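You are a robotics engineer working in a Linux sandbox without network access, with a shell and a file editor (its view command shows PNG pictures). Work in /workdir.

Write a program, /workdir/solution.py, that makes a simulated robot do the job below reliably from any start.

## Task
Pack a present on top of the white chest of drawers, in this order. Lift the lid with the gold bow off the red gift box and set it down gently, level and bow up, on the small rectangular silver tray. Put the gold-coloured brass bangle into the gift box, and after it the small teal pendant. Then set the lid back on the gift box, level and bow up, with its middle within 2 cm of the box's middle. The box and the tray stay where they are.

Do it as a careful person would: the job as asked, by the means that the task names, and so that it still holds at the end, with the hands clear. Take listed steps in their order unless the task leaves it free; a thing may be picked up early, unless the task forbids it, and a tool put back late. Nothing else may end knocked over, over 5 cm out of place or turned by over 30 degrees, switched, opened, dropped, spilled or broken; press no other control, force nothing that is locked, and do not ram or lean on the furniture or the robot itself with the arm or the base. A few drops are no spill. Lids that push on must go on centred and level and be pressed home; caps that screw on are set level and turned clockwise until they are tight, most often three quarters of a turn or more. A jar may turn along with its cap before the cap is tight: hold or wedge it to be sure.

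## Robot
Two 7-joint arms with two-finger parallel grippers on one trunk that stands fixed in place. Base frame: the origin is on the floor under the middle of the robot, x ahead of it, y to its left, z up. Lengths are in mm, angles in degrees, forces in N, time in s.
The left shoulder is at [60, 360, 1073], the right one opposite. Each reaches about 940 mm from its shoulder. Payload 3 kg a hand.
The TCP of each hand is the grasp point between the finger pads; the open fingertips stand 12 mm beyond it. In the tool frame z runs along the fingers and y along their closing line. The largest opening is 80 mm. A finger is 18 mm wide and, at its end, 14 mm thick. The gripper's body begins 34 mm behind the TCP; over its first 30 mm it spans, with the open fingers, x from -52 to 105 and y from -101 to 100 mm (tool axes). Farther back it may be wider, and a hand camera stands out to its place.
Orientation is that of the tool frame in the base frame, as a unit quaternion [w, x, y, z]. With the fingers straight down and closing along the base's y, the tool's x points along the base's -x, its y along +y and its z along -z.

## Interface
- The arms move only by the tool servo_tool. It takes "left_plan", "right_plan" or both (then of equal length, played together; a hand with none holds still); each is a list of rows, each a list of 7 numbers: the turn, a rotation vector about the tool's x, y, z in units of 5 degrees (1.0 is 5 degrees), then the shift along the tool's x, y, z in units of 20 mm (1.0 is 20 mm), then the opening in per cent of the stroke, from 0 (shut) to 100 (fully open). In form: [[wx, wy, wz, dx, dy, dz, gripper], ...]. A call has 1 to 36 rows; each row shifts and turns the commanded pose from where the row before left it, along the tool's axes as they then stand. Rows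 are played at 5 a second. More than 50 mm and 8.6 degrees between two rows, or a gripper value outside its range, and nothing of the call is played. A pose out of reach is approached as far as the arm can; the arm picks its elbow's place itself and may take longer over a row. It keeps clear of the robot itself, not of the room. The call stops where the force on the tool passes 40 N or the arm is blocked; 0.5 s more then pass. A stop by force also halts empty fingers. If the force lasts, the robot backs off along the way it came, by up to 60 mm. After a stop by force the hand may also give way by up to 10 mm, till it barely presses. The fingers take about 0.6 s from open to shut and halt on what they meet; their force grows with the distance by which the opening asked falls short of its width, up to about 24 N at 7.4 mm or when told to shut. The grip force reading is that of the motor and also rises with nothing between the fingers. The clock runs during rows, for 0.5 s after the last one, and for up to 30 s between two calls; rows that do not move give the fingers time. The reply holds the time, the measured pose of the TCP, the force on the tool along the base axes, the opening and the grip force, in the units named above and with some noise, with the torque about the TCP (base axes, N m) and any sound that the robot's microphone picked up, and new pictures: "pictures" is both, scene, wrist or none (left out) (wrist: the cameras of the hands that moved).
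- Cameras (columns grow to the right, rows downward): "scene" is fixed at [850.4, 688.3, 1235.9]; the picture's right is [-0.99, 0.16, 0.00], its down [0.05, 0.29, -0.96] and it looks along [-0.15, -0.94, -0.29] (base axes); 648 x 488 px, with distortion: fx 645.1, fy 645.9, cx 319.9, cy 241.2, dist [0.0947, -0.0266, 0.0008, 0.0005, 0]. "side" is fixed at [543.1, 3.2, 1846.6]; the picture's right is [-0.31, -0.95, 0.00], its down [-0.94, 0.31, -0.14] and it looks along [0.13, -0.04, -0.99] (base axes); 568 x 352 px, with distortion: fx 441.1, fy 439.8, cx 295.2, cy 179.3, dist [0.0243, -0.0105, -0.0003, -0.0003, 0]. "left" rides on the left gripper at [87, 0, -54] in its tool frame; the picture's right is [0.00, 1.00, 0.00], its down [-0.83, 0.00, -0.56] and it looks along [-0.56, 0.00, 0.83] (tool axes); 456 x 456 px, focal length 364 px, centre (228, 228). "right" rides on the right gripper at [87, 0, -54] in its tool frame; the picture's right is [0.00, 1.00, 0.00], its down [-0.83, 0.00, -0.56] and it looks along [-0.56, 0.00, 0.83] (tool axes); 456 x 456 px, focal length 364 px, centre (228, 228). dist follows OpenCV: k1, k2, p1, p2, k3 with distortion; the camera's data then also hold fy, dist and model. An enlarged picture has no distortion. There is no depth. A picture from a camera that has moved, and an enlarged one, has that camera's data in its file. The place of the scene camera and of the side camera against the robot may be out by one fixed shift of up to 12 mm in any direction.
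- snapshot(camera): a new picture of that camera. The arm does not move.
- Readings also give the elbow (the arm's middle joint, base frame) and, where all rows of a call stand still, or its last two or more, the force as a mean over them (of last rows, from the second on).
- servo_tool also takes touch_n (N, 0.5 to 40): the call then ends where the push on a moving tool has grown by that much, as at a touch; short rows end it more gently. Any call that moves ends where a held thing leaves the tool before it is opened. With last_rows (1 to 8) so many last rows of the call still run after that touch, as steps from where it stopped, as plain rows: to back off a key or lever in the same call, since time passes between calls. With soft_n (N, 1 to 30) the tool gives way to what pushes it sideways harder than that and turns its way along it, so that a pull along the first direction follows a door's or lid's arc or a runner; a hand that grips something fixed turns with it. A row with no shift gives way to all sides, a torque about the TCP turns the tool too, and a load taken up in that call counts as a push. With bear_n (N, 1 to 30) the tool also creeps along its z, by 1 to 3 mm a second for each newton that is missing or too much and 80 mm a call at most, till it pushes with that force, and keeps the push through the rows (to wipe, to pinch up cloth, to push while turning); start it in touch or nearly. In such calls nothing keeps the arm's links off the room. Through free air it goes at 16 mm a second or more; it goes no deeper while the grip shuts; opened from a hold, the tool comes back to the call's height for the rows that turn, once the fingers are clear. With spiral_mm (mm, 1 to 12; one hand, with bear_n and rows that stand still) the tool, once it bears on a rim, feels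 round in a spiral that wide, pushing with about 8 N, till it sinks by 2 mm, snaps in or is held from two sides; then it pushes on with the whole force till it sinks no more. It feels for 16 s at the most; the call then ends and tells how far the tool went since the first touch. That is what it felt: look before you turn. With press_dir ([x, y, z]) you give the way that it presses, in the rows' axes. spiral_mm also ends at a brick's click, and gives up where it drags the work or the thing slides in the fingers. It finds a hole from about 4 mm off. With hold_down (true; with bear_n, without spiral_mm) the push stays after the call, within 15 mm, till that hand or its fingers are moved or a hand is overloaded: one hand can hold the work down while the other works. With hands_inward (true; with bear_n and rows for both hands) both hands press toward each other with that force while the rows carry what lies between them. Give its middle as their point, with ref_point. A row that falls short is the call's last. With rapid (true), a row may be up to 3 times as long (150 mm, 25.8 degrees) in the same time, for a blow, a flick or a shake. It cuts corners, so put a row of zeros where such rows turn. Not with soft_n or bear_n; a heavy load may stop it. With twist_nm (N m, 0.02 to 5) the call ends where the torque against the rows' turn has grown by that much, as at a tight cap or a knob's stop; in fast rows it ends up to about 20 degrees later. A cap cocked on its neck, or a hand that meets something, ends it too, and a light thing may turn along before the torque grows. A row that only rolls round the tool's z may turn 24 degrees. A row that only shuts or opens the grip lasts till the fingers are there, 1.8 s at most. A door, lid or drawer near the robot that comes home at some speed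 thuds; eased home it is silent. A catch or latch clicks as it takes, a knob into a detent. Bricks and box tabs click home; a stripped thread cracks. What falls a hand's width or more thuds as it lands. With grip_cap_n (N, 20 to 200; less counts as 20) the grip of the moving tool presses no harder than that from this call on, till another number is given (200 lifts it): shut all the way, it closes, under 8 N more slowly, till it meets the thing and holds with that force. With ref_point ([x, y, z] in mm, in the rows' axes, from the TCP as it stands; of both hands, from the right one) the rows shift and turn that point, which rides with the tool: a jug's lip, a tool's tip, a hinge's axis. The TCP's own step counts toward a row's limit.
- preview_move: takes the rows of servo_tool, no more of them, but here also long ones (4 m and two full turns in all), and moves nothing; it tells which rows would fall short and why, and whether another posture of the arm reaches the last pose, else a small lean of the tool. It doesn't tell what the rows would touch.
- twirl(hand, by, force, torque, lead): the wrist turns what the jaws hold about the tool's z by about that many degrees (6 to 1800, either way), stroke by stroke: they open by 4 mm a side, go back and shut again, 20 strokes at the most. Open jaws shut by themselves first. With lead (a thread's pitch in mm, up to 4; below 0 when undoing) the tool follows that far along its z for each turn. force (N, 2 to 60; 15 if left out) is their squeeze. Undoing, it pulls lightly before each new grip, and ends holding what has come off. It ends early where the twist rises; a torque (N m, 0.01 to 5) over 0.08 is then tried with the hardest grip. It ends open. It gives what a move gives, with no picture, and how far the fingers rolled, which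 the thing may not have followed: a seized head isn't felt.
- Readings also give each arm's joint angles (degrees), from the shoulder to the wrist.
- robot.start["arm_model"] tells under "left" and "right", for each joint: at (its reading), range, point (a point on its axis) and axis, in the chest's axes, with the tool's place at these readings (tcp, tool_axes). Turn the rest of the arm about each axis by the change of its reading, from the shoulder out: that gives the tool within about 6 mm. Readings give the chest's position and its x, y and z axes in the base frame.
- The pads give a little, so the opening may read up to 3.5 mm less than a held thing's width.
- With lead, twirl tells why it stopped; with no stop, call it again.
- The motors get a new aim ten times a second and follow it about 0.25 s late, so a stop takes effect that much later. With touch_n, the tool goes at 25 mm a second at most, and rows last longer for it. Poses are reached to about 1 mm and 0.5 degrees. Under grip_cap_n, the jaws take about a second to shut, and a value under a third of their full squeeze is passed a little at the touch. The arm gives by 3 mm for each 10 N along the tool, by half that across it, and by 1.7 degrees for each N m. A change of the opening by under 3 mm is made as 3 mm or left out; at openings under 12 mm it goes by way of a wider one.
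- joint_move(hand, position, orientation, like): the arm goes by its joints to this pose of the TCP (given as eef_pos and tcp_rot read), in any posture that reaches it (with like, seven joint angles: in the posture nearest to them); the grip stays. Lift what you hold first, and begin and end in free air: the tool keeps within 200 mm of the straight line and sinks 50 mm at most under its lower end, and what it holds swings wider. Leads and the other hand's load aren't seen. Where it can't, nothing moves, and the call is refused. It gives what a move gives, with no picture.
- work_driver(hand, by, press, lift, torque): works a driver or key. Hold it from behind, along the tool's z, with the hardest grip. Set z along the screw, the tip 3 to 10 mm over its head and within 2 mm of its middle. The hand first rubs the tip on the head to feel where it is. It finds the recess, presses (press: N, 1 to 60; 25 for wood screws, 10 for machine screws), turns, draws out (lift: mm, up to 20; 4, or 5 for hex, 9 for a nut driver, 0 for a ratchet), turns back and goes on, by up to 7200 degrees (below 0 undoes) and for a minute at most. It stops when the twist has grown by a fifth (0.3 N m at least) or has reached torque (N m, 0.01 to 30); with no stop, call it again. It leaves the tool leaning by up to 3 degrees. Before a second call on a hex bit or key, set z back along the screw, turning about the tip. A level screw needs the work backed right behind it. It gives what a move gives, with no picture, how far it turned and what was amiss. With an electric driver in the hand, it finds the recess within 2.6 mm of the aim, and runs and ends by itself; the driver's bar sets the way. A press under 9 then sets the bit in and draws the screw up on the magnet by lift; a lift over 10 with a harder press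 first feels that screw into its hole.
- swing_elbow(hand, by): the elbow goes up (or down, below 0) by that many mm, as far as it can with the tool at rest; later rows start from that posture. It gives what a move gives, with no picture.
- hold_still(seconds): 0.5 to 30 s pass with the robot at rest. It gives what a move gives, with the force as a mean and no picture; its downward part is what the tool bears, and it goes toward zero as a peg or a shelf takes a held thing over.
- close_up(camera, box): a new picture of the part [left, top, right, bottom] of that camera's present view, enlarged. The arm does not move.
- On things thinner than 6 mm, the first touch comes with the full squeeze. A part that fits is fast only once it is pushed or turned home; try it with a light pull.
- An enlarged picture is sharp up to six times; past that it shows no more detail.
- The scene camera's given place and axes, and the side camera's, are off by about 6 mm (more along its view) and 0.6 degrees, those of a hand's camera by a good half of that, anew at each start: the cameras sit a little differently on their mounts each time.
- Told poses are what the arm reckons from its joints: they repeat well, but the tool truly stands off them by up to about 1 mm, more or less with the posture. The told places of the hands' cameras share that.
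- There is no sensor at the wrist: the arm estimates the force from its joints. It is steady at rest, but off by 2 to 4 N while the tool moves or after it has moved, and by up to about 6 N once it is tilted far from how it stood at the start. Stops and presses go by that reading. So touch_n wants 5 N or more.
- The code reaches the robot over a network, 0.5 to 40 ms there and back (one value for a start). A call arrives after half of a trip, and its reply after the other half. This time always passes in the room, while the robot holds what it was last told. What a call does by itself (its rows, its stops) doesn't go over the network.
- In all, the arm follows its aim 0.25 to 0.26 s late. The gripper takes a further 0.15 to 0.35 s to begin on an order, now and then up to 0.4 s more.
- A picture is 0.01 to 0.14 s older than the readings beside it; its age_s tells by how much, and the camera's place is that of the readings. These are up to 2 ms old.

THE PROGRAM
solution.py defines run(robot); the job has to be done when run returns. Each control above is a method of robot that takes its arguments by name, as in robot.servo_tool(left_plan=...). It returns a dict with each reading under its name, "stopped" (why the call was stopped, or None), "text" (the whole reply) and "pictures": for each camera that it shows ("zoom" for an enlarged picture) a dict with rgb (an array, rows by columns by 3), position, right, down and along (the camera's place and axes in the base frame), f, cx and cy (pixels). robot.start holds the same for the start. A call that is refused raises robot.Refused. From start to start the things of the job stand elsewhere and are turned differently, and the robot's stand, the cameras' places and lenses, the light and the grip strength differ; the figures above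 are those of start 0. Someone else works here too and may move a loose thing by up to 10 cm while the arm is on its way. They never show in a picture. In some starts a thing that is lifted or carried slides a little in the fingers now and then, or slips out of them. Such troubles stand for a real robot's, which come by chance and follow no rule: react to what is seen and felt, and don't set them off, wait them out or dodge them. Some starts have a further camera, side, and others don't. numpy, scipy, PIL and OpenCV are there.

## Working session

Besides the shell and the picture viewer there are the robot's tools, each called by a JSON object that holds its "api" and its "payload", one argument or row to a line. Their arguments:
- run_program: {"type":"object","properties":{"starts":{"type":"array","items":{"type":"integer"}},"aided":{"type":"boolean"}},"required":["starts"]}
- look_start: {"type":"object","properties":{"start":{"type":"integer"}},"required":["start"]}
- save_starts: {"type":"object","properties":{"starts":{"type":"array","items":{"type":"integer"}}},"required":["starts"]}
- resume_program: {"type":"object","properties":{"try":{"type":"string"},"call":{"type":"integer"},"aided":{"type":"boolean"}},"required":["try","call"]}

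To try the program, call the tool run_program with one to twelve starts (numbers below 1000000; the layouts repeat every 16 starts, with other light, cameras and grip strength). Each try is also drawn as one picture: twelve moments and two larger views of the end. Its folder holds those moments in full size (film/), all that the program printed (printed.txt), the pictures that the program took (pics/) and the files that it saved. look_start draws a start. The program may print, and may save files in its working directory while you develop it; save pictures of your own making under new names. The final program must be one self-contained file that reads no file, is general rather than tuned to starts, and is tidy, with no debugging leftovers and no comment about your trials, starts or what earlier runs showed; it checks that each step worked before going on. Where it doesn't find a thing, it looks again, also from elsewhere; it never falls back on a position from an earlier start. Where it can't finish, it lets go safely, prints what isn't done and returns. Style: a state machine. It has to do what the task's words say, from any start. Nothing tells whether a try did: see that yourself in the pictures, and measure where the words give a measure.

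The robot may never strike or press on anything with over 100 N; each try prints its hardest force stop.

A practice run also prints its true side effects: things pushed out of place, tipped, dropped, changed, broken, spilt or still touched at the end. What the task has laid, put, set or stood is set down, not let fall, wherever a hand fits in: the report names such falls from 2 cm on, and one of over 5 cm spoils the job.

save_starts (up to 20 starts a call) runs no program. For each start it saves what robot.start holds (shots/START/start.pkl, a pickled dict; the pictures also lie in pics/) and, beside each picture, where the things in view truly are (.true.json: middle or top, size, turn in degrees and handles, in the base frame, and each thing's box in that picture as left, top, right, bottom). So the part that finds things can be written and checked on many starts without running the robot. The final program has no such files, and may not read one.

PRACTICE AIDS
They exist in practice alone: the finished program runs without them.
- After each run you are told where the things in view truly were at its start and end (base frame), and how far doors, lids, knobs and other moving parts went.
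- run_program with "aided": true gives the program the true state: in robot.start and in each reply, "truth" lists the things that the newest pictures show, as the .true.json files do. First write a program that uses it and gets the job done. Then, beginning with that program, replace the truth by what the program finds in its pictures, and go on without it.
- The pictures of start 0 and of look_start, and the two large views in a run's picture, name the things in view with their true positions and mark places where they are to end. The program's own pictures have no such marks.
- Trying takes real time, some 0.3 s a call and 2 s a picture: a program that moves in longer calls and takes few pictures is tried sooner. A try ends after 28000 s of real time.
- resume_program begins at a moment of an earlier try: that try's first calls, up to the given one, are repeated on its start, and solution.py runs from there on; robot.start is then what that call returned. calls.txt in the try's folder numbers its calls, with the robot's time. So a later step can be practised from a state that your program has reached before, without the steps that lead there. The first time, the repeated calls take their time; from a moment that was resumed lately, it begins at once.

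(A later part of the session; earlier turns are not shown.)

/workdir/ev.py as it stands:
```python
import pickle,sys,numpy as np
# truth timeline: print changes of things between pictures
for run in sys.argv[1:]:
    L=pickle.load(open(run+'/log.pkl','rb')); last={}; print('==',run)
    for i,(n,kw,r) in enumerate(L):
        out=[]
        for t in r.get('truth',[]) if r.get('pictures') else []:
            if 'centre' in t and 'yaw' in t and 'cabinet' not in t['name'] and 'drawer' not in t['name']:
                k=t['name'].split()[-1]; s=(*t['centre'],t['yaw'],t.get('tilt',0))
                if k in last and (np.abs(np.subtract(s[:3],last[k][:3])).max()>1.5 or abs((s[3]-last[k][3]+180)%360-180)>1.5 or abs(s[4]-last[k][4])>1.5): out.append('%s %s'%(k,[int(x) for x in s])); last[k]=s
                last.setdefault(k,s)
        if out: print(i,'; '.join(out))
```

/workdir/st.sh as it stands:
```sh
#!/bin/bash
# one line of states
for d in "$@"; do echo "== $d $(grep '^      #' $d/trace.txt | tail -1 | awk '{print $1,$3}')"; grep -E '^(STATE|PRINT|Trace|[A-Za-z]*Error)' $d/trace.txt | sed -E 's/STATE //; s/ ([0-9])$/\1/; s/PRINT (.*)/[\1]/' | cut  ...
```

{"api": "run_program", "payload": {
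  "starts": [78,65,82,84,90,91],
  "aided": true
}}

```text
start 78: the program ran to its end; ended at 193 s after 120 calls; force stops 0; side effects: none; picture: runs/020_start78/film.png
truly, at the start (base frame, mm): box lid middle [849.0, 13.0, 892.0], turned 180.0 degrees; silver tray top [756.0, 163.0, 864.0], turned 90.0 degrees; brass bangle middle [872.0, 118.0, 868.0], turned 1.0 degrees; gift box middle [849.0, 13.0, 876.0], turned 180.0 degrees; teal resin pendant middle [701.0, -43.0, 863.0], turned 17.0 degrees; kitchen scale tare button middle [684.0, 275.0, 879.0], slid to -0.0 (shut 0.0, open 2.0); silver display tray middle [756.0, 163.0, 864.0], turned 90.0 degrees; rubber stamp middle [720.0, -212.0, 899.0], turned -90.0 degrees; kitchen scale middle [770.0, 330.0, 869.0], turned -90.0 degrees
truly, at the end (base frame, mm): box lid middle [849.0, 15.0, 892.0], turned -180.0 degrees; silver tray top [756.0, 163.0, 864.0], turned 90.0 degrees; brass bangle middle [850.0, 12.0, 872.0], turned -34.0 degrees; gift box middle [849.0, 15.0, 876.0], turned -180.0 degrees; teal resin pendant middle [846.0, 16.0, 867.0], turned 40.0 degrees; kitchen scale tare button middle [684.0, 275.0, 879.0], slid to -0.0 (shut 0.0, open 2.0); ink pad middle [770.0, -332.0, 868.0], turned -90.0 degrees; kitchen scale middle [770.0, 330.0, 869.0], turned -90.0 degrees; rubber stamp middle [720.0, -212.0, 899.0], turned -90.0 degrees
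truly, parts that move: kitchen scale tare button slides from 0 (shut) to 2 (open) mm: -0 at the start, -0 to -0 on the way, -0 at the end; middle left small parts cabinet drawer slides from 0 (shut) to 125 (open) mm: 0 at the start, 0 to 0 on the way, 0 at the end; bottom left small parts cabinet drawer slides from 0 (shut) to 125 (open) mm: 0 at the start, 0 to 0 on the way, 0 at the end; middle second small parts cabinet drawer slides from 0 (shut) to 125 (open) mm: 0 at the start, 0 to 0 on the way, 0 at the end; bottom second small parts cabinet drawer slides from 0 (shut) to 125 (open) mm: 0 at the start, 0 to 0 on the way, 0 at the end; bottom third small parts cabinet drawer slides from 0 (shut) to 125 (open) mm: 0 at the start, 0 to 0 on the way, 0 at the end; top chest drawer slides from 0 (shut) to 373 (open) mm: 0 at the start, 0 to 0 on the way, 0 at the end; second chest drawer slides from 0 (shut) to 373 (open) mm: 0 at the start, 0 to 0 on the way, 0 at the end
The present is packed.

start 65: the program ran to its end; ended at 379 s after 236 calls; force stops 0; side effects: none; picture: runs/020_start65/film.png
truly, at the start (base frame, mm): box lid middle [907.0, -75.0, 892.0], turned 180.0 degrees; silver tray top [644.0, 74.0, 864.0], turned -37.0 degrees; brass bangle middle [984.0, -263.0, 868.0], turned 80.0 degrees; gift box middle [907.0, -75.0, 876.0], turned 180.0 degrees; teal resin pendant middle [620.0, -223.0, 863.0], turned 162.0 degrees; kitchen scale tare button middle [634.0, 225.0, 879.0], slid to -0.0 (shut 0.0, open 2.0); silver display tray middle [644.0, 74.0, 864.0], turned -37.0 degrees; kitchen scale middle [720.0, 280.0, 869.0], turned -90.0 degrees; bottom left small parts cabinet drawer middle [965.0, 95.0, 1160.0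], slid to 0.0 (shut 0.0, open 125.0); bottom second small parts cabinet drawer middle [965.0, -2.0, 1160.0], slid to 0.0 (shut 0.0, open 125.0); middle left small parts cabinet drawer middle [965.0, 95.0, 1257.0], slid to 0.0 (shut 0.0, open 125.0); middle second small parts cabinet drawer middle [965.0, -2.0, 1257.0], slid to 0.0 (shut 0.0, open 125.0); bottom third small parts cabinet drawer middle [965.0, -99.0, 1160.0], slid to 0.0 (shut 0.0, open 125.0); order card middle [970.0, 200.0, 860.0], turned 180.0 degrees; middle third small parts cabinet drawer middle [965.0, -99.0, 1257.0], slid to 0.0 (shut 0.0, open 125.0); top chest drawer middle [741.0, -50.0, 730.0], slid to 0.0 (shut 0.0, open 373.0)
truly, at the end (base frame, mm): box lid middle [645.0, 74.0, 895.0], turned -161.0 degrees; silver tray top [644.0, 74.0, 864.0], turned -37.0 degrees; brass bangle middle [906.0, -75.0, 872.0], turned 83.0 degrees; gift box middle [907.0, -77.0, 876.0], turned 179.0 degrees; teal resin pendant middle [697.0, -63.0, 877.0], turned 85.0 degrees; kitchen scale tare button middle [634.0, 225.0, 879.0], slid to -0.0 (shut 0.0, open 2.0); kitchen scale middle [720.0, 280.0, 869.0], turned -90.0 degrees; rubber stamp middle [779.0, -300.0, 899.0], turned -90.0 degrees; ink pad middle [829.0, -420.0, 868.0], turned -90.0 degrees; pencil middle [933.0, -424.0, 949.0], turned -29.0 degrees; pen middle [936.0, -455.0, 935.0], turned 29.0 degrees
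truly, parts that move: kitchen scale tare button slides from 0 (shut) to 2 (open) mm: -0 at the start, -0 to -0 on the way, -0 at the end; bottom left small parts cabinet drawer slides from 0 (shut) to 125 (open) mm: 0 at the start, 0 to 0 on the way, 0 at the end; bottom second small parts cabinet drawer slides from 0 (shut) to 125 (open) mm: 0 at the start, 0 to 0 on the way, 0 at the end; middle left small parts cabinet drawer slides from 0 (shut) to 125 (open) mm: 0 at the start, 0 to 0 on the way, 0 at the end; middle second small parts cabinet drawer slides from 0 (shut) to 125 (open) mm: 0 at the start, 0 to 0 on the way, 0 at the end; bottom third small parts cabinet drawer slides from 0 (shut) to 125 (open) mm: 0 at the start, 0 to 0 on the way, 0 at the end; middle third small parts cabinet drawer slides from 0 (shut) to 125 (open) mm: 0 at the start, 0 to 0 on the way, 0 at the end; top chest drawer slides from 0 (shut) to 373 (open) mm: 0 at the start, 0 to 0 on the way, 0 at the end
Setback: stopped in row 2 (right hand): the held thing left the tool; the commanded pose is now the measured one
No clear way to take the pendant
Can't find the pendant
Not done: the pendant into the box; the lid onto the box

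start 82: the program ran to its end; ended at 197 s after 126 calls; force stops 0; side effects: none; picture: runs/020_start82/film.png
truly, at the start (base frame, mm): box lid middle [836.0, -25.0, 892.0], turned 180.0 degrees; silver tray top [683.0, 119.0, 864.0], turned -23.0 degrees; brass bangle middle [811.0, -250.0, 868.0], turned 14.0 degrees; gift box middle [836.0, -25.0, 876.0], turned 180.0 degrees; teal resin pendant middle [653.0, -174.0, 863.0], turned -12.0 degrees; silver display tray middle [683.0, 119.0, 864.0], turned -23.0 degrees; kitchen scale tare button middle [584.0, 275.0, 879.0], slid to -0.0 (shut 0.0, open 2.0); bottom left small parts cabinet drawer middle [915.0, 145.0, 1160.0], slid to 0.0 (shut 0.0, open 125.0); rubber stamp middle [707.0, -250.0, 899.0], turned -90.0 degrees; bottom second small parts cabinet drawer middle [915.0, 48.0, 1160.0], slid to 0.0 (shut 0.0, open 125.0); kitchen scale middle [670.0, 330.0, 869.0], turned -90.0 degrees; ink pad middle [757.0, -370.0, 868.0], turned -90.0 degrees; middle left small parts cabinet drawer middle [915.0, 145.0, 1257.0], slid to 0.0 (shut 0.0, open 125.0); middle second small parts cabinet drawer middle [915.0, 48.0, 1257.0], slid to 0.0 (shut 0.0, open 125.0); pencil middle [883.0, -374.0, 949.0], turned -29.0 degrees; bottom third small parts cabinet drawer middle [915.0, -49.0, 1160.0], slid to 0.0 (shut 0.0, open 125.0)
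truly, at the end (base frame, mm): box lid middle [837.0, -27.0, 892.0], turned 180.0 degrees; silver tray top [683.0, 119.0, 864.0], turned -23.0 degrees; brass bangle middle [842.0, -24.0, 872.0], turned 73.0 degrees; gift box middle [837.0, -27.0, 876.0], turned -180.0 degrees; teal resin pendant middle [838.0, -21.0, 867.0], turned 43.0 degrees; kitchen scale middle [670.0, 330.0, 869.0], turned -90.0 degrees; kitchen scale tare button middle [584.0, 275.0, 879.0], slid to -0.0 (shut 0.0, open 2.0); ink pad middle [757.0, -370.0, 868.0], turned -90.0 degrees; rubber stamp middle [707.0, -250.0, 899.0], turned -90.0 degrees; pencil middle [883.0, -374.0, 949.0], turned -29.0 degrees; pen middle [886.0, -405.0, 935.0], turned 29.0 degrees; pen middle [909.0, -418.0, 935.0], turned 91.0 degrees; marker pen middle [913.0, -373.0, 931.0], turned 17.0 degrees; pencil middle [938.0, -406.0, 949.0], turned 150.0 degrees; pen pot middle [910.0, -390.0, 909.0], turned -90.0 degrees; pen middle [935.0, -376.0, 935.0], turned -152.0 degrees
truly, parts that move: kitchen scale tare button slides from 0 (shut) to 2 (open) mm: -0 at the start, -0 to -0 on the way, -0 at the end; bottom left small parts cabinet drawer slides from 0 (shut) to 125 (open) mm: 0 at the start, 0 to 0 on the way, 0 at the end; bottom second small parts cabinet drawer slides from 0 (shut) to 125 (open) mm: 0 at the start, 0 to 0 on the way, 0 at the end; middle left small parts cabinet drawer slides from 0 (shut) to 125 (open) mm: 0 at the start, 0 to 0 on the way, 0 at the end; middle second small parts cabinet drawer slides from 0 (shut) to 125 (open) mm: 0 at the start, 0 to 0 on the way, 0 at the end; bottom third small parts cabinet drawer slides from 0 (shut) to 125 (open) mm: 0 at the start, 0 to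 0 on the way, 0 at the end; bottom right small parts cabinet drawer slides from 0 (shut) to 125 (open) mm: 0 at the start, 0 to 0 on the way, 0 at the end; middle right small parts cabinet drawer slides from 0 (shut) to 125 (open) mm: 0 at the start, 0 to 0 on the way, 0 at the end
The present is packed.

start 84: the program ran to its end; ended at 208 s after 131 calls; force stops 0; side effects: none; picture: runs/020_start84/film.png
truly, at the start (base frame, mm): box lid middle [799.0, 13.0, 892.0], turned 180.0 degrees; silver tray top [669.0, 15.0, 864.0], turned 172.0 degrees; brass bangle middle [770.0, -165.0, 868.0], turned 148.0 degrees; gift box middle [799.0, 13.0, 876.0], turned 180.0 degrees; teal resin pendant middle [687.0, 123.0, 863.0], turned 5.0 degrees; rubber stamp middle [670.0, -212.0, 899.0], turned -90.0 degrees; kitchen scale tare button middle [634.0, 275.0, 879.0], slid to -0.0 (shut 0.0, open 2.0); ink pad middle [720.0, -332.0, 868.0], turned -90.0 degrees; kitchen scale middle [720.0, 330.0, 869.0], turned -90.0 degrees; silver display tray middle [669.0, 15.0, 864.0], turned 172.0 degrees; bottom right small parts cabinet drawer middle [965.0, -146.0, 1160.0], slid to 0.0 (shut 0.0, open 125.0); middle right small parts cabinet drawer middle [965.0, -146.0, 1257.0], slid to 0.0 (shut 0.0, open 125.0); bottom left small parts cabinet drawer middle [965.0, 145.0, 1160.0], slid to 0.0 (shut 0.0, open 125.0); middle left small parts cabinet drawer middle [965.0, 145.0, 1257.0], slid to 0.0 (shut 0.0, open 125.0); bottom third small parts cabinet drawer middle [965.0, -49.0, 1160.0], slid to 0.0 (shut 0.0, open 125.0); middle third small parts cabinet drawer middle [965.0, -49.0, 1257.0], slid to 0.0 (shut 0.0, open 125.0)
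truly, at the end (base frame, mm): box lid middle [799.0, 12.0, 892.0], turned -179.0 degrees; silver tray top [669.0, 15.0, 864.0], turned 172.0 degrees; brass bangle middle [797.0, 12.0, 872.0], turned 171.0 degrees; gift box middle [799.0, 11.0, 876.0], turned -179.0 degrees; teal resin pendant middle [792.0, 13.0, 867.0], turned 67.0 degrees; kitchen scale tare button middle [634.0, 275.0, 879.0], slid to -0.0 (shut 0.0, open 2.0); ink pad middle [720.0, -332.0, 868.0], turned -90.0 degrees; kitchen scale middle [720.0, 330.0, 869.0], turned -90.0 degrees; rubber stamp middle [670.0, -212.0, 899.0], turned -90.0 degrees; pencil middle [933.0, -374.0, 949.0], turned -29.0 degrees; pen middle [936.0, -405.0, 935.0], turned 29.0 degrees
truly, parts that move: kitchen scale tare button slides from 0 (shut) to 2 (open) mm: -0 at the start, -0 to -0 on the way, -0 at the end; bottom right small parts cabinet drawer slides from 0 (shut) to 125 (open) mm: 0 at the start, 0 to 0 on the way, 0 at the end; middle right small parts cabinet drawer slides from 0 (shut) to 125 (open) mm: 0 at the start, 0 to 0 on the way, 0 at the end; bottom left small parts cabinet drawer slides from 0 (shut) to 125 (open) mm: 0 at the start, 0 to 0 on the way, 0 at the end; middle left small parts cabinet drawer slides from 0 (shut) to 125 (open) mm: 0 at the start, 0 to 0 on the way, 0 at the end; bottom third small parts cabinet drawer slides from 0 (shut) to 125 (open) mm: 0 at the start, 0 to 0 on the way, 0 at the end; middle third small parts cabinet drawer slides from 0 (shut) to 125 (open) mm: 0 at the start, 0 to 0 on the way, 0 at the end; top left small parts cabinet drawer slides from 0 (shut) to 125 (open) mm: 0 at the start, 0 to 0 on the way, 0 at the end
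The present is packed.

start 90: the program ran to its end; ended at 200 s after 123 calls; force stops 0; side effects: none; picture: runs/020_start90/film.png
truly, at the start (base frame, mm): box lid middle [868.0, -75.0, 892.0], turned 180.0 degrees; silver tray top [798.0, 132.0, 864.0], turned 179.0 degrees; brass bangle middle [634.0, -285.0, 868.0], turned 151.0 degrees; gift box middle [868.0, -75.0, 876.0], turned 180.0 degrees; teal resin pendant middle [694.0, 39.0, 863.0], turned 146.0 degrees; rubber stamp middle [739.0, -300.0, 899.0], turned -90.0 degrees; ink pad middle [789.0, -420.0, 868.0], turned -90.0 degrees; kitchen scale tare button middle [634.0, 225.0, 879.0], slid to -0.0 (shut 0.0, open 2.0); kitchen scale middle [720.0, 280.0, 869.0], turned -90.0 degrees; bottom right small parts cabinet drawer middle [965.0, -196.0, 1160.0], slid to 0.0 (shut 0.0, open 125.0); pencil middle [933.0, -424.0, 949.0], turned -29.0 degrees; middle right small parts cabinet drawer middle [965.0, -196.0, 1257.0], slid to 0.0 (shut 0.0, open 125.0); pen middle [936.0, -455.0, 935.0], turned 29.0 degrees; bottom third small parts cabinet drawer middle [965.0, -99.0, 1160.0], slid to 0.0 (shut 0.0, open 125.0); marker pen middle [962.0, -423.0, 931.0], turned 17.0 degrees; silver display tray middle [798.0, 132.0, 864.0], turned 179.0 degrees
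truly, at the end (base frame, mm): box lid middle [869.0, -75.0, 892.0], turned -179.0 degrees; silver tray top [798.0, 132.0, 864.0], turned 179.0 degrees; brass bangle middle [870.0, -75.0, 872.0], turned 162.0 degrees; gift box middle [870.0, -76.0, 876.0], turned -179.0 degrees; teal resin pendant middle [865.0, -79.0, 867.0], turned 139.0 degrees; rubber stamp middle [739.0, -300.0, 899.0], turned -90.0 degrees; ink pad middle [789.0, -420.0, 868.0], turned -90.0 degrees; kitchen scale tare button middle [634.0, 225.0, 879.0], slid to -0.0 (shut 0.0, open 2.0); kitchen scale middle [720.0, 280.0, 869.0], turned -90.0 degrees; pencil middle [933.0, -424.0, 949.0], turned -29.0 degrees; pen middle [936.0, -455.0, 935.0], turned 29.0 degrees
truly, parts that move: kitchen scale tare button slides from 0 (shut) to 2 (open) mm: -0 at the start, -0 to -0 on the way, -0 at the end; bottom right small parts cabinet drawer slides from 0 (shut) to 125 (open) mm: 0 at the start, 0 to 0 on the way, 0 at the end; middle right small parts cabinet drawer slides from 0 (shut) to 125 (open) mm: 0 at the start, 0 to 0 on the way, 0 at the end; bottom third small parts cabinet drawer slides from 0 (shut) to 125 (open) mm: 0 at the start, 0 to 0 on the way, 0 at the end; top right small parts cabinet drawer slides from 0 (shut) to 125 (open) mm: 0 at the start, 0 to 0 on the way, 0 at the end; middle third small parts cabinet drawer slides from 0 (shut) to 125 (open) mm: 0 at the start, 0 to 0 on the way, 0 at the end; middle left small parts cabinet drawer slides from 0 (shut) to 125 (open) mm: 0 at the start, 0 to 0 on the way, 0 at the end; bottom left small parts cabinet drawer slides from 0 (shut) to 125 (open) mm: 0 at the start, 0 to 0 on the way, 0 at the end
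The present is packed.

start 91: the program ran to its end; ended at 221 s after 142 calls; force stops 0; side effects: none; picture: runs/020_start91/film.png
truly, at the start (base frame, mm): box lid middle [799.0, -23.0, 892.0], turned 180.0 degrees; silver tray top [873.0, 98.0, 864.0], turned -171.0 degrees; brass bangle middle [890.0, -223.0, 868.0], turned 72.0 degrees; gift box middle [799.0, -23.0, 876.0], turned 180.0 degrees; teal resin pendant middle [662.0, 37.0, 863.0], turned 101.0 degrees; kitchen scale tare button middle [634.0, 225.0, 879.0], slid to -0.0 (shut 0.0, open 2.0); rubber stamp middle [670.0, -248.0, 899.0], turned -90.0 degrees; kitchen scale middle [720.0, 280.0, 869.0], turned -90.0 degrees; ink pad middle [720.0, -368.0, 868.0], turned -90.0 degrees; bottom right small parts cabinet drawer middle [965.0, -196.0, 1160.0], slid to 0.0 (shut 0.0, open 125.0); middle right small parts cabinet drawer middle [965.0, -196.0, 1257.0], slid to 0.0 (shut 0.0, open 125.0); pencil middle [933.0, -424.0, 949.0], turned -29.0 degrees; top right small parts cabinet drawer middle [965.0, -196.0, 1354.0], slid to 0.0 (shut 0.0, open 125.0); bottom third small parts cabinet drawer middle [965.0, -99.0, 1160.0], slid to 0.0 (shut 0.0, open 125.0); middle third small parts cabinet drawer middle [965.0, -99.0, 1257.0], slid to 0.0 (shut 0.0, open 125.0); pen middle [936.0, -455.0, 935.0], turned 29.0 degrees
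truly, at the end (base frame, mm): box lid middle [799.0, -25.0, 892.0], turned 180.0 degrees; silver tray top [873.0, 98.0, 864.0], turned -171.0 degrees; brass bangle middle [801.0, -23.0, 872.0], turned 95.0 degrees; gift box middle [799.0, -25.0, 876.0], turned -180.0 degrees; teal resin pendant middle [795.0, -24.0, 867.0], turned 93.0 degrees; ink pad middle [720.0, -368.0, 868.0], turned -90.0 degrees; rubber stamp middle [670.0, -248.0, 899.0], turned -90.0 degrees; kitchen scale tare button middle [634.0, 225.0, 879.0], slid to -0.0 (shut 0.0, open 2.0); kitchen scale middle [720.0, 280.0, 869.0], turned -90.0 degrees; pencil middle [933.0, -424.0, 949.0], turned -29.0 degrees; pen middle [936.0, -455.0, 935.0], turned 29.0 degrees
truly, parts that move: kitchen scale tare button slides from 0 (shut) to 2 (open) mm: -0 at the start, -0 to -0 on the way, -0 at the end; bottom right small parts cabinet drawer slides from 0 (shut) to 125 (open) mm: 0 at the start, 0 to 0 on the way, 0 at the end; middle right small parts cabinet drawer slides from 0 (shut) to 125 (open) mm: 0 at the start, 0 to 0 on the way, 0 at the end; top right small parts cabinet drawer slides from 0 (shut) to 125 (open) mm: 0 at the start, 0 to 0 on the way, 0 at the end; bottom third small parts cabinet drawer slides from 0 (shut) to 125 (open) mm: 0 at the start, 0 to 0 on the way, 0 at the end; middle third small parts cabinet drawer slides from 0 (shut) to 125 (open) mm: 0 at the start, 0 to 0 on the way, 0 at the end; middle left small parts cabinet drawer slides from 0 (shut) to 125 (open) mm: 0 at the start, 0 to 0 on the way, 0 at the end; bottom left small parts cabinet drawer slides from 0 (shut) to 125 (open) mm: 0 at the start, 0 to 0 on the way, 0 at the end
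Setback: the pendant stopped short of its seat
The present is packed.
```

```bash
cd /workdir && ./st.sh runs/020_*; python3 ev.py runs/020_start65; grep -n -A200 "STATE approach 2" runs/020_start65/trace.txt | sed -E "s/\('(bangle|box|lid)'[^)]*\),? ?//g; s/q\[[^]]*\]//" | cut -c1-200 | head -90
```

```text
== runs/020_start65 #236 t=378
survey0 OK0 choose0 approach1 draw_nearer1 choose1 approach1 draw_nearer1 OK1 choose1 approach2 choose2 approach2 grasp2 carry2 set_aside2 survey2 [Setback: stopped in row 2 (right hand): the held thing left the tool; the commanded pose is now the measured  recover2 search2 choose2 [No clear way to take the pendant] survey2 choose2 search2 survey2 choose2 search2 [Can't find the pendant] give_up2 [Not done: the pendant into the box; the lid onto the box] 
== runs/020_start78 #120 t=192
survey0 OK0 OK1 OK2 OK3 choose3 finish3 [The present is packed.] 
== runs/020_start82 #126 t=197
survey0 OK0 OK1 OK2 OK3 choose3 finish3 [The present is packed.] 
== runs/020_start84 #131 t=208
survey0 OK0 choose0 approach1 OK1 OK2 OK3 choose3 finish3 [The present is packed.] 
== runs/020_start90 #123 t=200
survey0 OK0 OK1 OK2 OK3 choose3 finish3 [The present is packed.] 
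== runs/020_start91 #142 t=220
survey0 OK0 OK1 choose1 approach2 grasp2 carry2 set_down2 [Setback: the pendant stopped short of its seat] recover2 carry2 set_down2 check2 OK3 choose3 finish3 [The present is packed.] 
== runs/020_start65
15 pen [959, -468, 935, 91, 96]; pen [962, -423, 931, 17, 90]
32 lid [907, -76, 933, 178, 0]
34 lid [585, 51, 931, -161, 2]
37 lid [645, 72, 914, -161, 0]; card [970, 340, 860, 180, 0]
44 lid [645, 74, 895, -161, 0]; card [970, 200, 860, 180, 0]
48 pen [985, -426, 935, -152, 91]; pen [936, -455, 935, 29, 83]; pencil [988, -456, 949, 150, 96]; pen [959, -468, 935, 91, 96]
51 pen [962, -423, 931, 17, 90]; pencil [933, -424, 949, -29, 83]; pen [985, -426, 935, -152, 91]; pen [936, -455, 935, 29, 83]; pencil [988, -456, 949, 150, 96]; pen [959, -468, 935, 91, 96]
60 bangle [954, -214, 868, 80, 0]; pencil [933, -424, 949, -29, 83]; pen [962, -423, 931, 17, 90]; pen [985, -426, 935, -152, 91]; pen [936, -455, 935, 29, 83]; pencil [988, -456, 949, 150, 96]; pen [959, -468, 935, 91, 96]
62 pen [962, -423, 931, 17, 90]; pencil [933, -424, 949, -29, 83]; pen [985, -426, 935, -152, 91]; pen [936, -455, 935, 29, 83]; pencil [988, -456, 949, 150, 96]; pen [959, -468, 935, 91, 96]
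71 bangle [898, -202, 868, 81, 0]; pencil [933, -424, 949, -29, 83]; pen [962, -423, 931, 17, 90]; pen [985, -426, 935, -152, 91]; pen [936, -455, 935, 29, 83]; pen [959, -468, 935, 91, 96]; pencil [988, -456, 949, 150, 96]
74 pencil [933, -424, 949, -29, 83]; pen [962, -423, 931, 17, 90]; pen [985, -426, 935, -152, 91]; pen [936, -455, 935, 29, 83]; pencil [988, -456, 949, 150, 96]; pen [959, -468, 935, 91, 96]
79 bangle [897, -202, 888, 81, 0]; pencil [933, -424, 949, -29, 83]; pen [962, -423, 931, 17, 90]; pen [985, -426, 935, -152, 91]; pen [936, -455, 935, 29, 83]; pencil [988, -456, 949, 150, 96]; pen [959, -468, 935, 91, 96]
82 bangle [830, -97, 916, 82, 1]; pencil [933, -424, 949, -29, 83]; pen [962, -423, 931, 17, 90]
84 bangle [907, -75, 916, 75, 0]
90 bangle [906, -75, 872, 83, 0]; box [907, -77, 876, 179, 0]
94 pen [936, -455, 935, 29, 83]; pen [962, -423, 931, 17, 90]
97 pen [936, -455, 935, 29, 83]; pen [962, -423, 931, 17, 90]; pen [959, -468, 935, 91, 96]
100 pen [936, -455, 935, 29, 83]; pen [962, -423, 931, 17, 90]
106 pendant [619, -222, 883, 162, 0]; pen [936, -455, 935, 29, 83]; pen [962, -423, 931, 17, 90]
119 pendant [697, -63, 877, 85, 90]
124 pen [936, -455, 935, 29, 83]
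132 pen [959, -468, 935, 91, 96]; pen [962, -423, 931, 17, 90]
140 pen [936, -455, 935, 29, 83]
148 pen [959, -468, 935, 91, 96]; pen [962, -423, 931, 17, 90]
177 pen [936, -455, 935, 29, 83]; pen [962, -423, 931, 17, 90]
180 pen [936, -455, 935, 29, 83]; pen [985, -426, 935, -152, 91]; pen [959, -468, 935, 91, 96]
184 pen [962, -423, 931, 17, 90]; pen [985, -426, 935, -152, 91]; pen [936, -455, 935, 29, 83]; pencil [988, -456, 949, 150, 96]; pen [959, -468, 935, 91, 96]
188 card [970, 340, 860, 180, 0]
191 card [970, 200, 860, 180, 0]; card [970, 340, 860, 180, 0]
199 card [970, 200, 860, 180, 0]; card [970, 340, 860, 180, 0]
207 pencil [933, -424, 949, -29, 83]; pen [936, -455, 935, 29, 83]; pen [962, -423, 931, 17, 90]; pen [959, -468, 935, 91, 96]; pen [985, -426, 935, -152, 91]; pencil [988, -456, 949, 150, 96]
210 pencil [933, -424, 949, -29, 83]; pen [936, -455, 935, 29, 83]; pen [962, -423, 931, 17, 90]; pen [959, -468, 935, 91, 96]; pen [985, -426, 935, -152, 91]; pencil [988, -456, 949, 150, 96]
214 pencil [933, -424, 949, -29, 83]; pen [936, -455, 935, 29, 83]; pen [962, -423, 931, 17, 90]; pen [985, -426, 935, -152, 91]; pen [959, -468, 935, 91, 96]; pencil [988, -456, 949, 150, 96]
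218 card [970, 200, 860, 180, 0]; card [970, 340, 860, 180, 0]
222 card [970, 200, 860, 180, 0]; card [970, 340, 860, 180, 0]
230 card [970, 200, 860, 180, 0]; pencil [933, -424, 949, -29, 83]
166:STATE approach 2
167-      #91 r t=164 n=2 [861.0, -87.9, 948.4] op 36.7 F[-2, 1, 1]  
168-      #92 r t=166 n=8 [579.5, -202.6, 947.2] op 36.7 F[2, 1, 1]  
169-      #93 r t=166 n=1 [580.4, -202.2, 932.4] op 36.7 F[0, 0, 1]  
170-      #94 r t=167 n=1 [580.4, -202.1, 932.5] op 36.7 F[0, 0, 1]  PIC 
171-        truth [('pendant', [620.0, -223.0, 863.0], 162.0, [860.0, 865.0])]
172-    locate pendant -> [622.8, -218.6, 860.0] yaw -107.2 tilt 0.0   nfit 2 [622.8, -218.6, 859.7] yaw -27.2 tilt 0.0 0.96 1.00 | [622.8, -218.6, 860.0] yaw -27.2 tilt 0.0 0.96 1.00
173-STATE choose 2
174-    plan pendant right score 16 lean 35 head 20
175:STATE approach 2
176-      #95 r t=172 n=2 [580.4, -202.1, 932.5] op 36.7 F[0, 0, 1]  
177-      #96 r t=174 n=6 [580.5, -233.9, 932.3] op 36.7 F[-2, 1, 0]  
178-      #97 r t=175 n=1 [581.1, -234.0, 932.2] op 36.7 F[-2, 1, 0]  PIC 
179-        truth [('pendant', [620.0, -223.0, 863.0], 162.0, [860.0, 865.0])]
180-    locate pendant -> [622.3, -218.2, 860.0] yaw -108.9 tilt 0.0   nfit 2 [622.3, -218.2, 860.0] yaw -108.2 tilt 0.0 0.91 1.00 | [622.3, -218.2, 860.0] yaw -108.9 tilt 0.0 0.91 1.00
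181-      #98 r t=176 n=2 [621.9, -217.7, 932.2] op 36.7 F[-3, -1, 0]  
182-      #99 r t=176 n=1 [622.5, -217.9, 897.5] op 36.7 F[-2, 1, 1]  
183-      #100 r t=177 n=1 [622.9, -218.3, 897.1] op 36.7 F[-1, 1, 0]  PIC 
184-        truth [('pendant', [620.0, -223.0, 863.0], 162.0, [860.0, 865.0])]
185-    locate pendant -> [622.5, -218.2, 860.0] yaw -107.6 tilt 0.0   nfit 2 [622.8, -218.1, 861.5] yaw -107.1 tilt 0.0 1.00 1.00 | [622.5, -218.2, 860.4] yaw -107.6 tilt 0.0 1.00 1.00
186-STATE grasp 2
187-      #101 r t=178 n=1 [622.2, -218.0, 896.7] op 36.7 F[-3, 0, 1]  
188-      #102 r t=183 n=26 [621.3, -218.5, 875.6] op 36.7 F[-2, 1, 1]  STOP stopped in row 21 (right hand): the force on the tool changed by as much as was asked; the commanded pose now lies on the r
189-      #103 r t=183 n=1 [621.6, -218.6, 876.7] op 36.7 F[-2, 1, 0]  
190-      #104 r t=185 n=2 [621.6, -218.5, 876.7] op 24.1 F[-1, 0, 1]  
191-      #105 r t=186 n=3 [621.2, -218.5, 897.2] op 24.1 F[-2, 0, 0]  
192-      #106 r t=187 n=1 [621.2, -218.4, 897.2] op 24.1 F[-2, -1, 0]  PIC 
193-        truth [('pendant', [619.0, -222.0, 883.0], 162.0, [880.0, 886.0])]
194-    still_held True held [-8.  -0.2 13.7]   nfit 2 [622.4, -217.8, 881.4] yaw -107.6 tilt 0.0 1.00 0.77 | [622.4, -217.8, 881.4] yaw -107.6 tilt 0.0 1.00 0.77
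195-STATE carry 2
196-STATE set_aside 2
197-      #107 r t=189 n=2 [622.2, -218.8, 924.0] op 24.1 F[-2, 0, -1]  
198-      #108 r t=190 n=5 [540.6, -218.5, 924.1] op 24.1 F[-1, 1, 0]  
199-      #109 r t=194 n=15 [705.6, -57.2, 922.6] op 24.1 F[0, -1, 2]  
200-      #110 r t=201 n=36 [706.1, -57.6, 876.9] op 24.1 F[2, 0, 2]  STOP stopped in row 31 (right hand): the force on the tool changed by as much as was asked; the commanded pose now lies on the row
201-      #111 r t=202 n=2 [706.3, -58.7, 877.0] op 29.2 F[2, 0, 2]  
202-      #112 r t=202 n=1 [706.0, -58.5, 879.2] op 29.2 F[1, 0, 0]  
203-      #113 r t=204 n=2 [706.2, -58.3, 879.7] op 23.8 F[1, 0, 1]  
204-      #114 r t=205 n=3 [705.8, -58.2, 900.4] op 23.8 F[1, -1, -1]  
205-STATE survey 2
206-      #115 r t=206 n=2 [705.1, -58.1, 969.3] op 15.1 F[2, 1, 0]  STOP stopped in row 2 (right hand): the held thing left the tool; the commanded pose is now the measured one
207-PRINT Setback: stopped in row 2 (right hand): the held thing left the tool; the commanded pose is now the measured one
208-STATE recover 2
209-      #116 r t=207 n=1 [705.1, -57.7, 969.4] op 15.1 F[2, 0, 0]  
210-STATE search 2
211-      #117 r t=209 n=10 [670.9, -76.3, 970.2] op 15.1 F[-1, 2, 0]  
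212-      #118 r t=211 n=2 [670.9, -75.5, 969.8] op 79.9 F[-1, 1, 0]  
213-      #119 r t=212 n=1 [670.9, -75.5, 969.8] op 79.9 F[-1, 1, 0]  PIC 
214-        truth [('pendant', [697.0, -63.0, 877.0], 85.0, [859.0, 894.0])]
215-    locate pendant -> [652.1, 46.5, 860.0] yaw -170.2 tilt 0.0   nfit 4 [652.1, 46.5, 860.0] yaw -0.2 tilt 0.0 0.50 0.64 | [652.1, 46.5, 898.0] yaw -0.2 tilt 0.0 0.00 0.00
216-STATE choose 2
217-    plan pendant None
218-    plan pendant right score 8 lean 35 head 52
219-    plan pendant None
220-PRINT No clear way to take the pendant
221-STATE survey 2
222-      #120 r t=220 n=6 [639.3, -259.8, 1089.3] op 79.9 F[0, 2, 0]  
223-      #121 r t=221 n=6 [560.3, -449.8, 1152.1] op 79.9 F[0, 1, 1]  
224-      #122 l t=222 n=2 [560.9, 449.7, 1148.4] op 79.9 F[-2, -1, -1]  
225-      #123 l t=224 n=4 [650.3, 449.8, 1245.5] op 79.9 F[-4, 0, 0]  
226-      #124 l t=224 n=1 [650.1, 449.7, 1245.0] op 79.9 F[-5, -1, -1]  PIC 
227-        truth [('pendant', [697.0, -63.0, 877.0], 85.0, [859.0, 894.0])]
228-      #125 l t=226 n=5 [648.5, 260.7, 1243.7] op 79.9 F[-2, 0, 0]  
229-      #126 l t=227 n=1 [648.5, 260.5, 1243.7] op 79.9 F[-2, -1, -1]  PIC 
230-        truth [('pendant', [697.0, -63.0, 877.0], 85.0, [859.0, 894.0])]
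231-      #127 l t=228 n=5 [649.6, 69.7, 1245.4] op 79.9 F[0, 0, 0]  
232-      #128 l t=229 n=1 [649.5, 69.9, 1245.3] op 79.9 F[-2, 1, -1]  PIC 
233-        truth [('pendant', [697.0, -63.0, 877.0], 85.0, [859.0, 894.0])]
234-      #129 l t=232 n=11 [559.6, 449.8, 1149.9] op 79.9 F[-2, 0, -3]  
235-      #130 r t=233 n=2 [560.4, -450.0, 1152.1] op 79.9 F[-1, 0, 0]  
236-      #131 r t=234 n=4 [650.0, -450.1, 1244.2] op 79.9 F[-2, 1, 0]  
237-      #132 r t=235 n=1 [650.4, -449.8, 1244.2] op 79.9 F[-1, 0, 0]  PIC 
238-        truth [('pendant', [697.0, -63.0, 877.0], 85.0, [859.0, 894.0])]
239-      #133 r t=236 n=5 [650.2, -260.7, 1245.3] op 79.9 F[-1, 0, 1]  
240-      #134 r t=237 n=1 [650.1, -260.3, 1245.4] op 79.9 F[-2, 1, 0]  PIC 
241-        truth [('pendant', [697.0, -63.0, 877.0], 85.0, [859.0, 894.0])]
242-      #135 r t=238 n=5 [649.4, -70.2, 1245.9] op 79.9 F[-1, -1, 0]  
243-      #136 r t=239 n=1 [649.7, -70.0, 1245.1] op 79.9 F[-1, -1, 2]  PIC 
244-        truth [('pendant', [697.0, -63.0, 877.0], 85.0, [859.0, 894.0])]
245-      #137 r t=242 n=11 [558.8, -449.7, 1151.5] op 79.9 F[-1, 2, 1]  
246-    locate box -> [909.8, -76.6, 860.0] yaw -0.5 tilt 0.0   nfit 38 [859.6, -75.2, 860.1] yaw 86.9 tilt 0.0 0.11 1.00 | [859.9, -75.5, 860.1] yaw 87.7 tilt 0.0 0.11 1.00
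247-    locate bangle -> [909.3, -73.6, 864.0] yaw -0.4 tilt 0.0   nfit 2 [908.2, -73.6, 866.0] yaw -0.7 tilt 1.4 0.71 1.00 | [909.3, -73.6, 864.3] yaw -4.2 tilt 0.0 0.68 1.00
248-    locate lid -> [646.6, 74.7, 869.0] yaw 18.9 tilt 0.0   nfit 2 [646.0, 75.5, 870.3] yaw 18.5 tilt 3.5 0.91 1.00 | [646.6, 74.7, 869.1] yaw 18.9 tilt 0.0 0.88 1.00
249-    locate pendant -> None   nfit 10 [676.9, 108.1, 860.0] yaw 0.2 tilt 0.0 0.24 1.00 | [676.9, 108.1, 898.0] yaw 0.2 tilt 0.0 0.00 1.00
250-STATE choose 2
251-STATE search 2
252-STATE survey 2
253-      #138 l t=246 n=2 [559.7, 449.2, 1150.0] op 79.9 F[0, 2, -1]  
254-      #139 l t=247 n=4 [650.7, 449.8, 1244.9] op 79.9 F[-3, -2, -2]  
255-      #140 l t=248 n=1 [650.4, 450.1, 1244.7] op 79.9 F[-4, -2, -2]  PIC 
```

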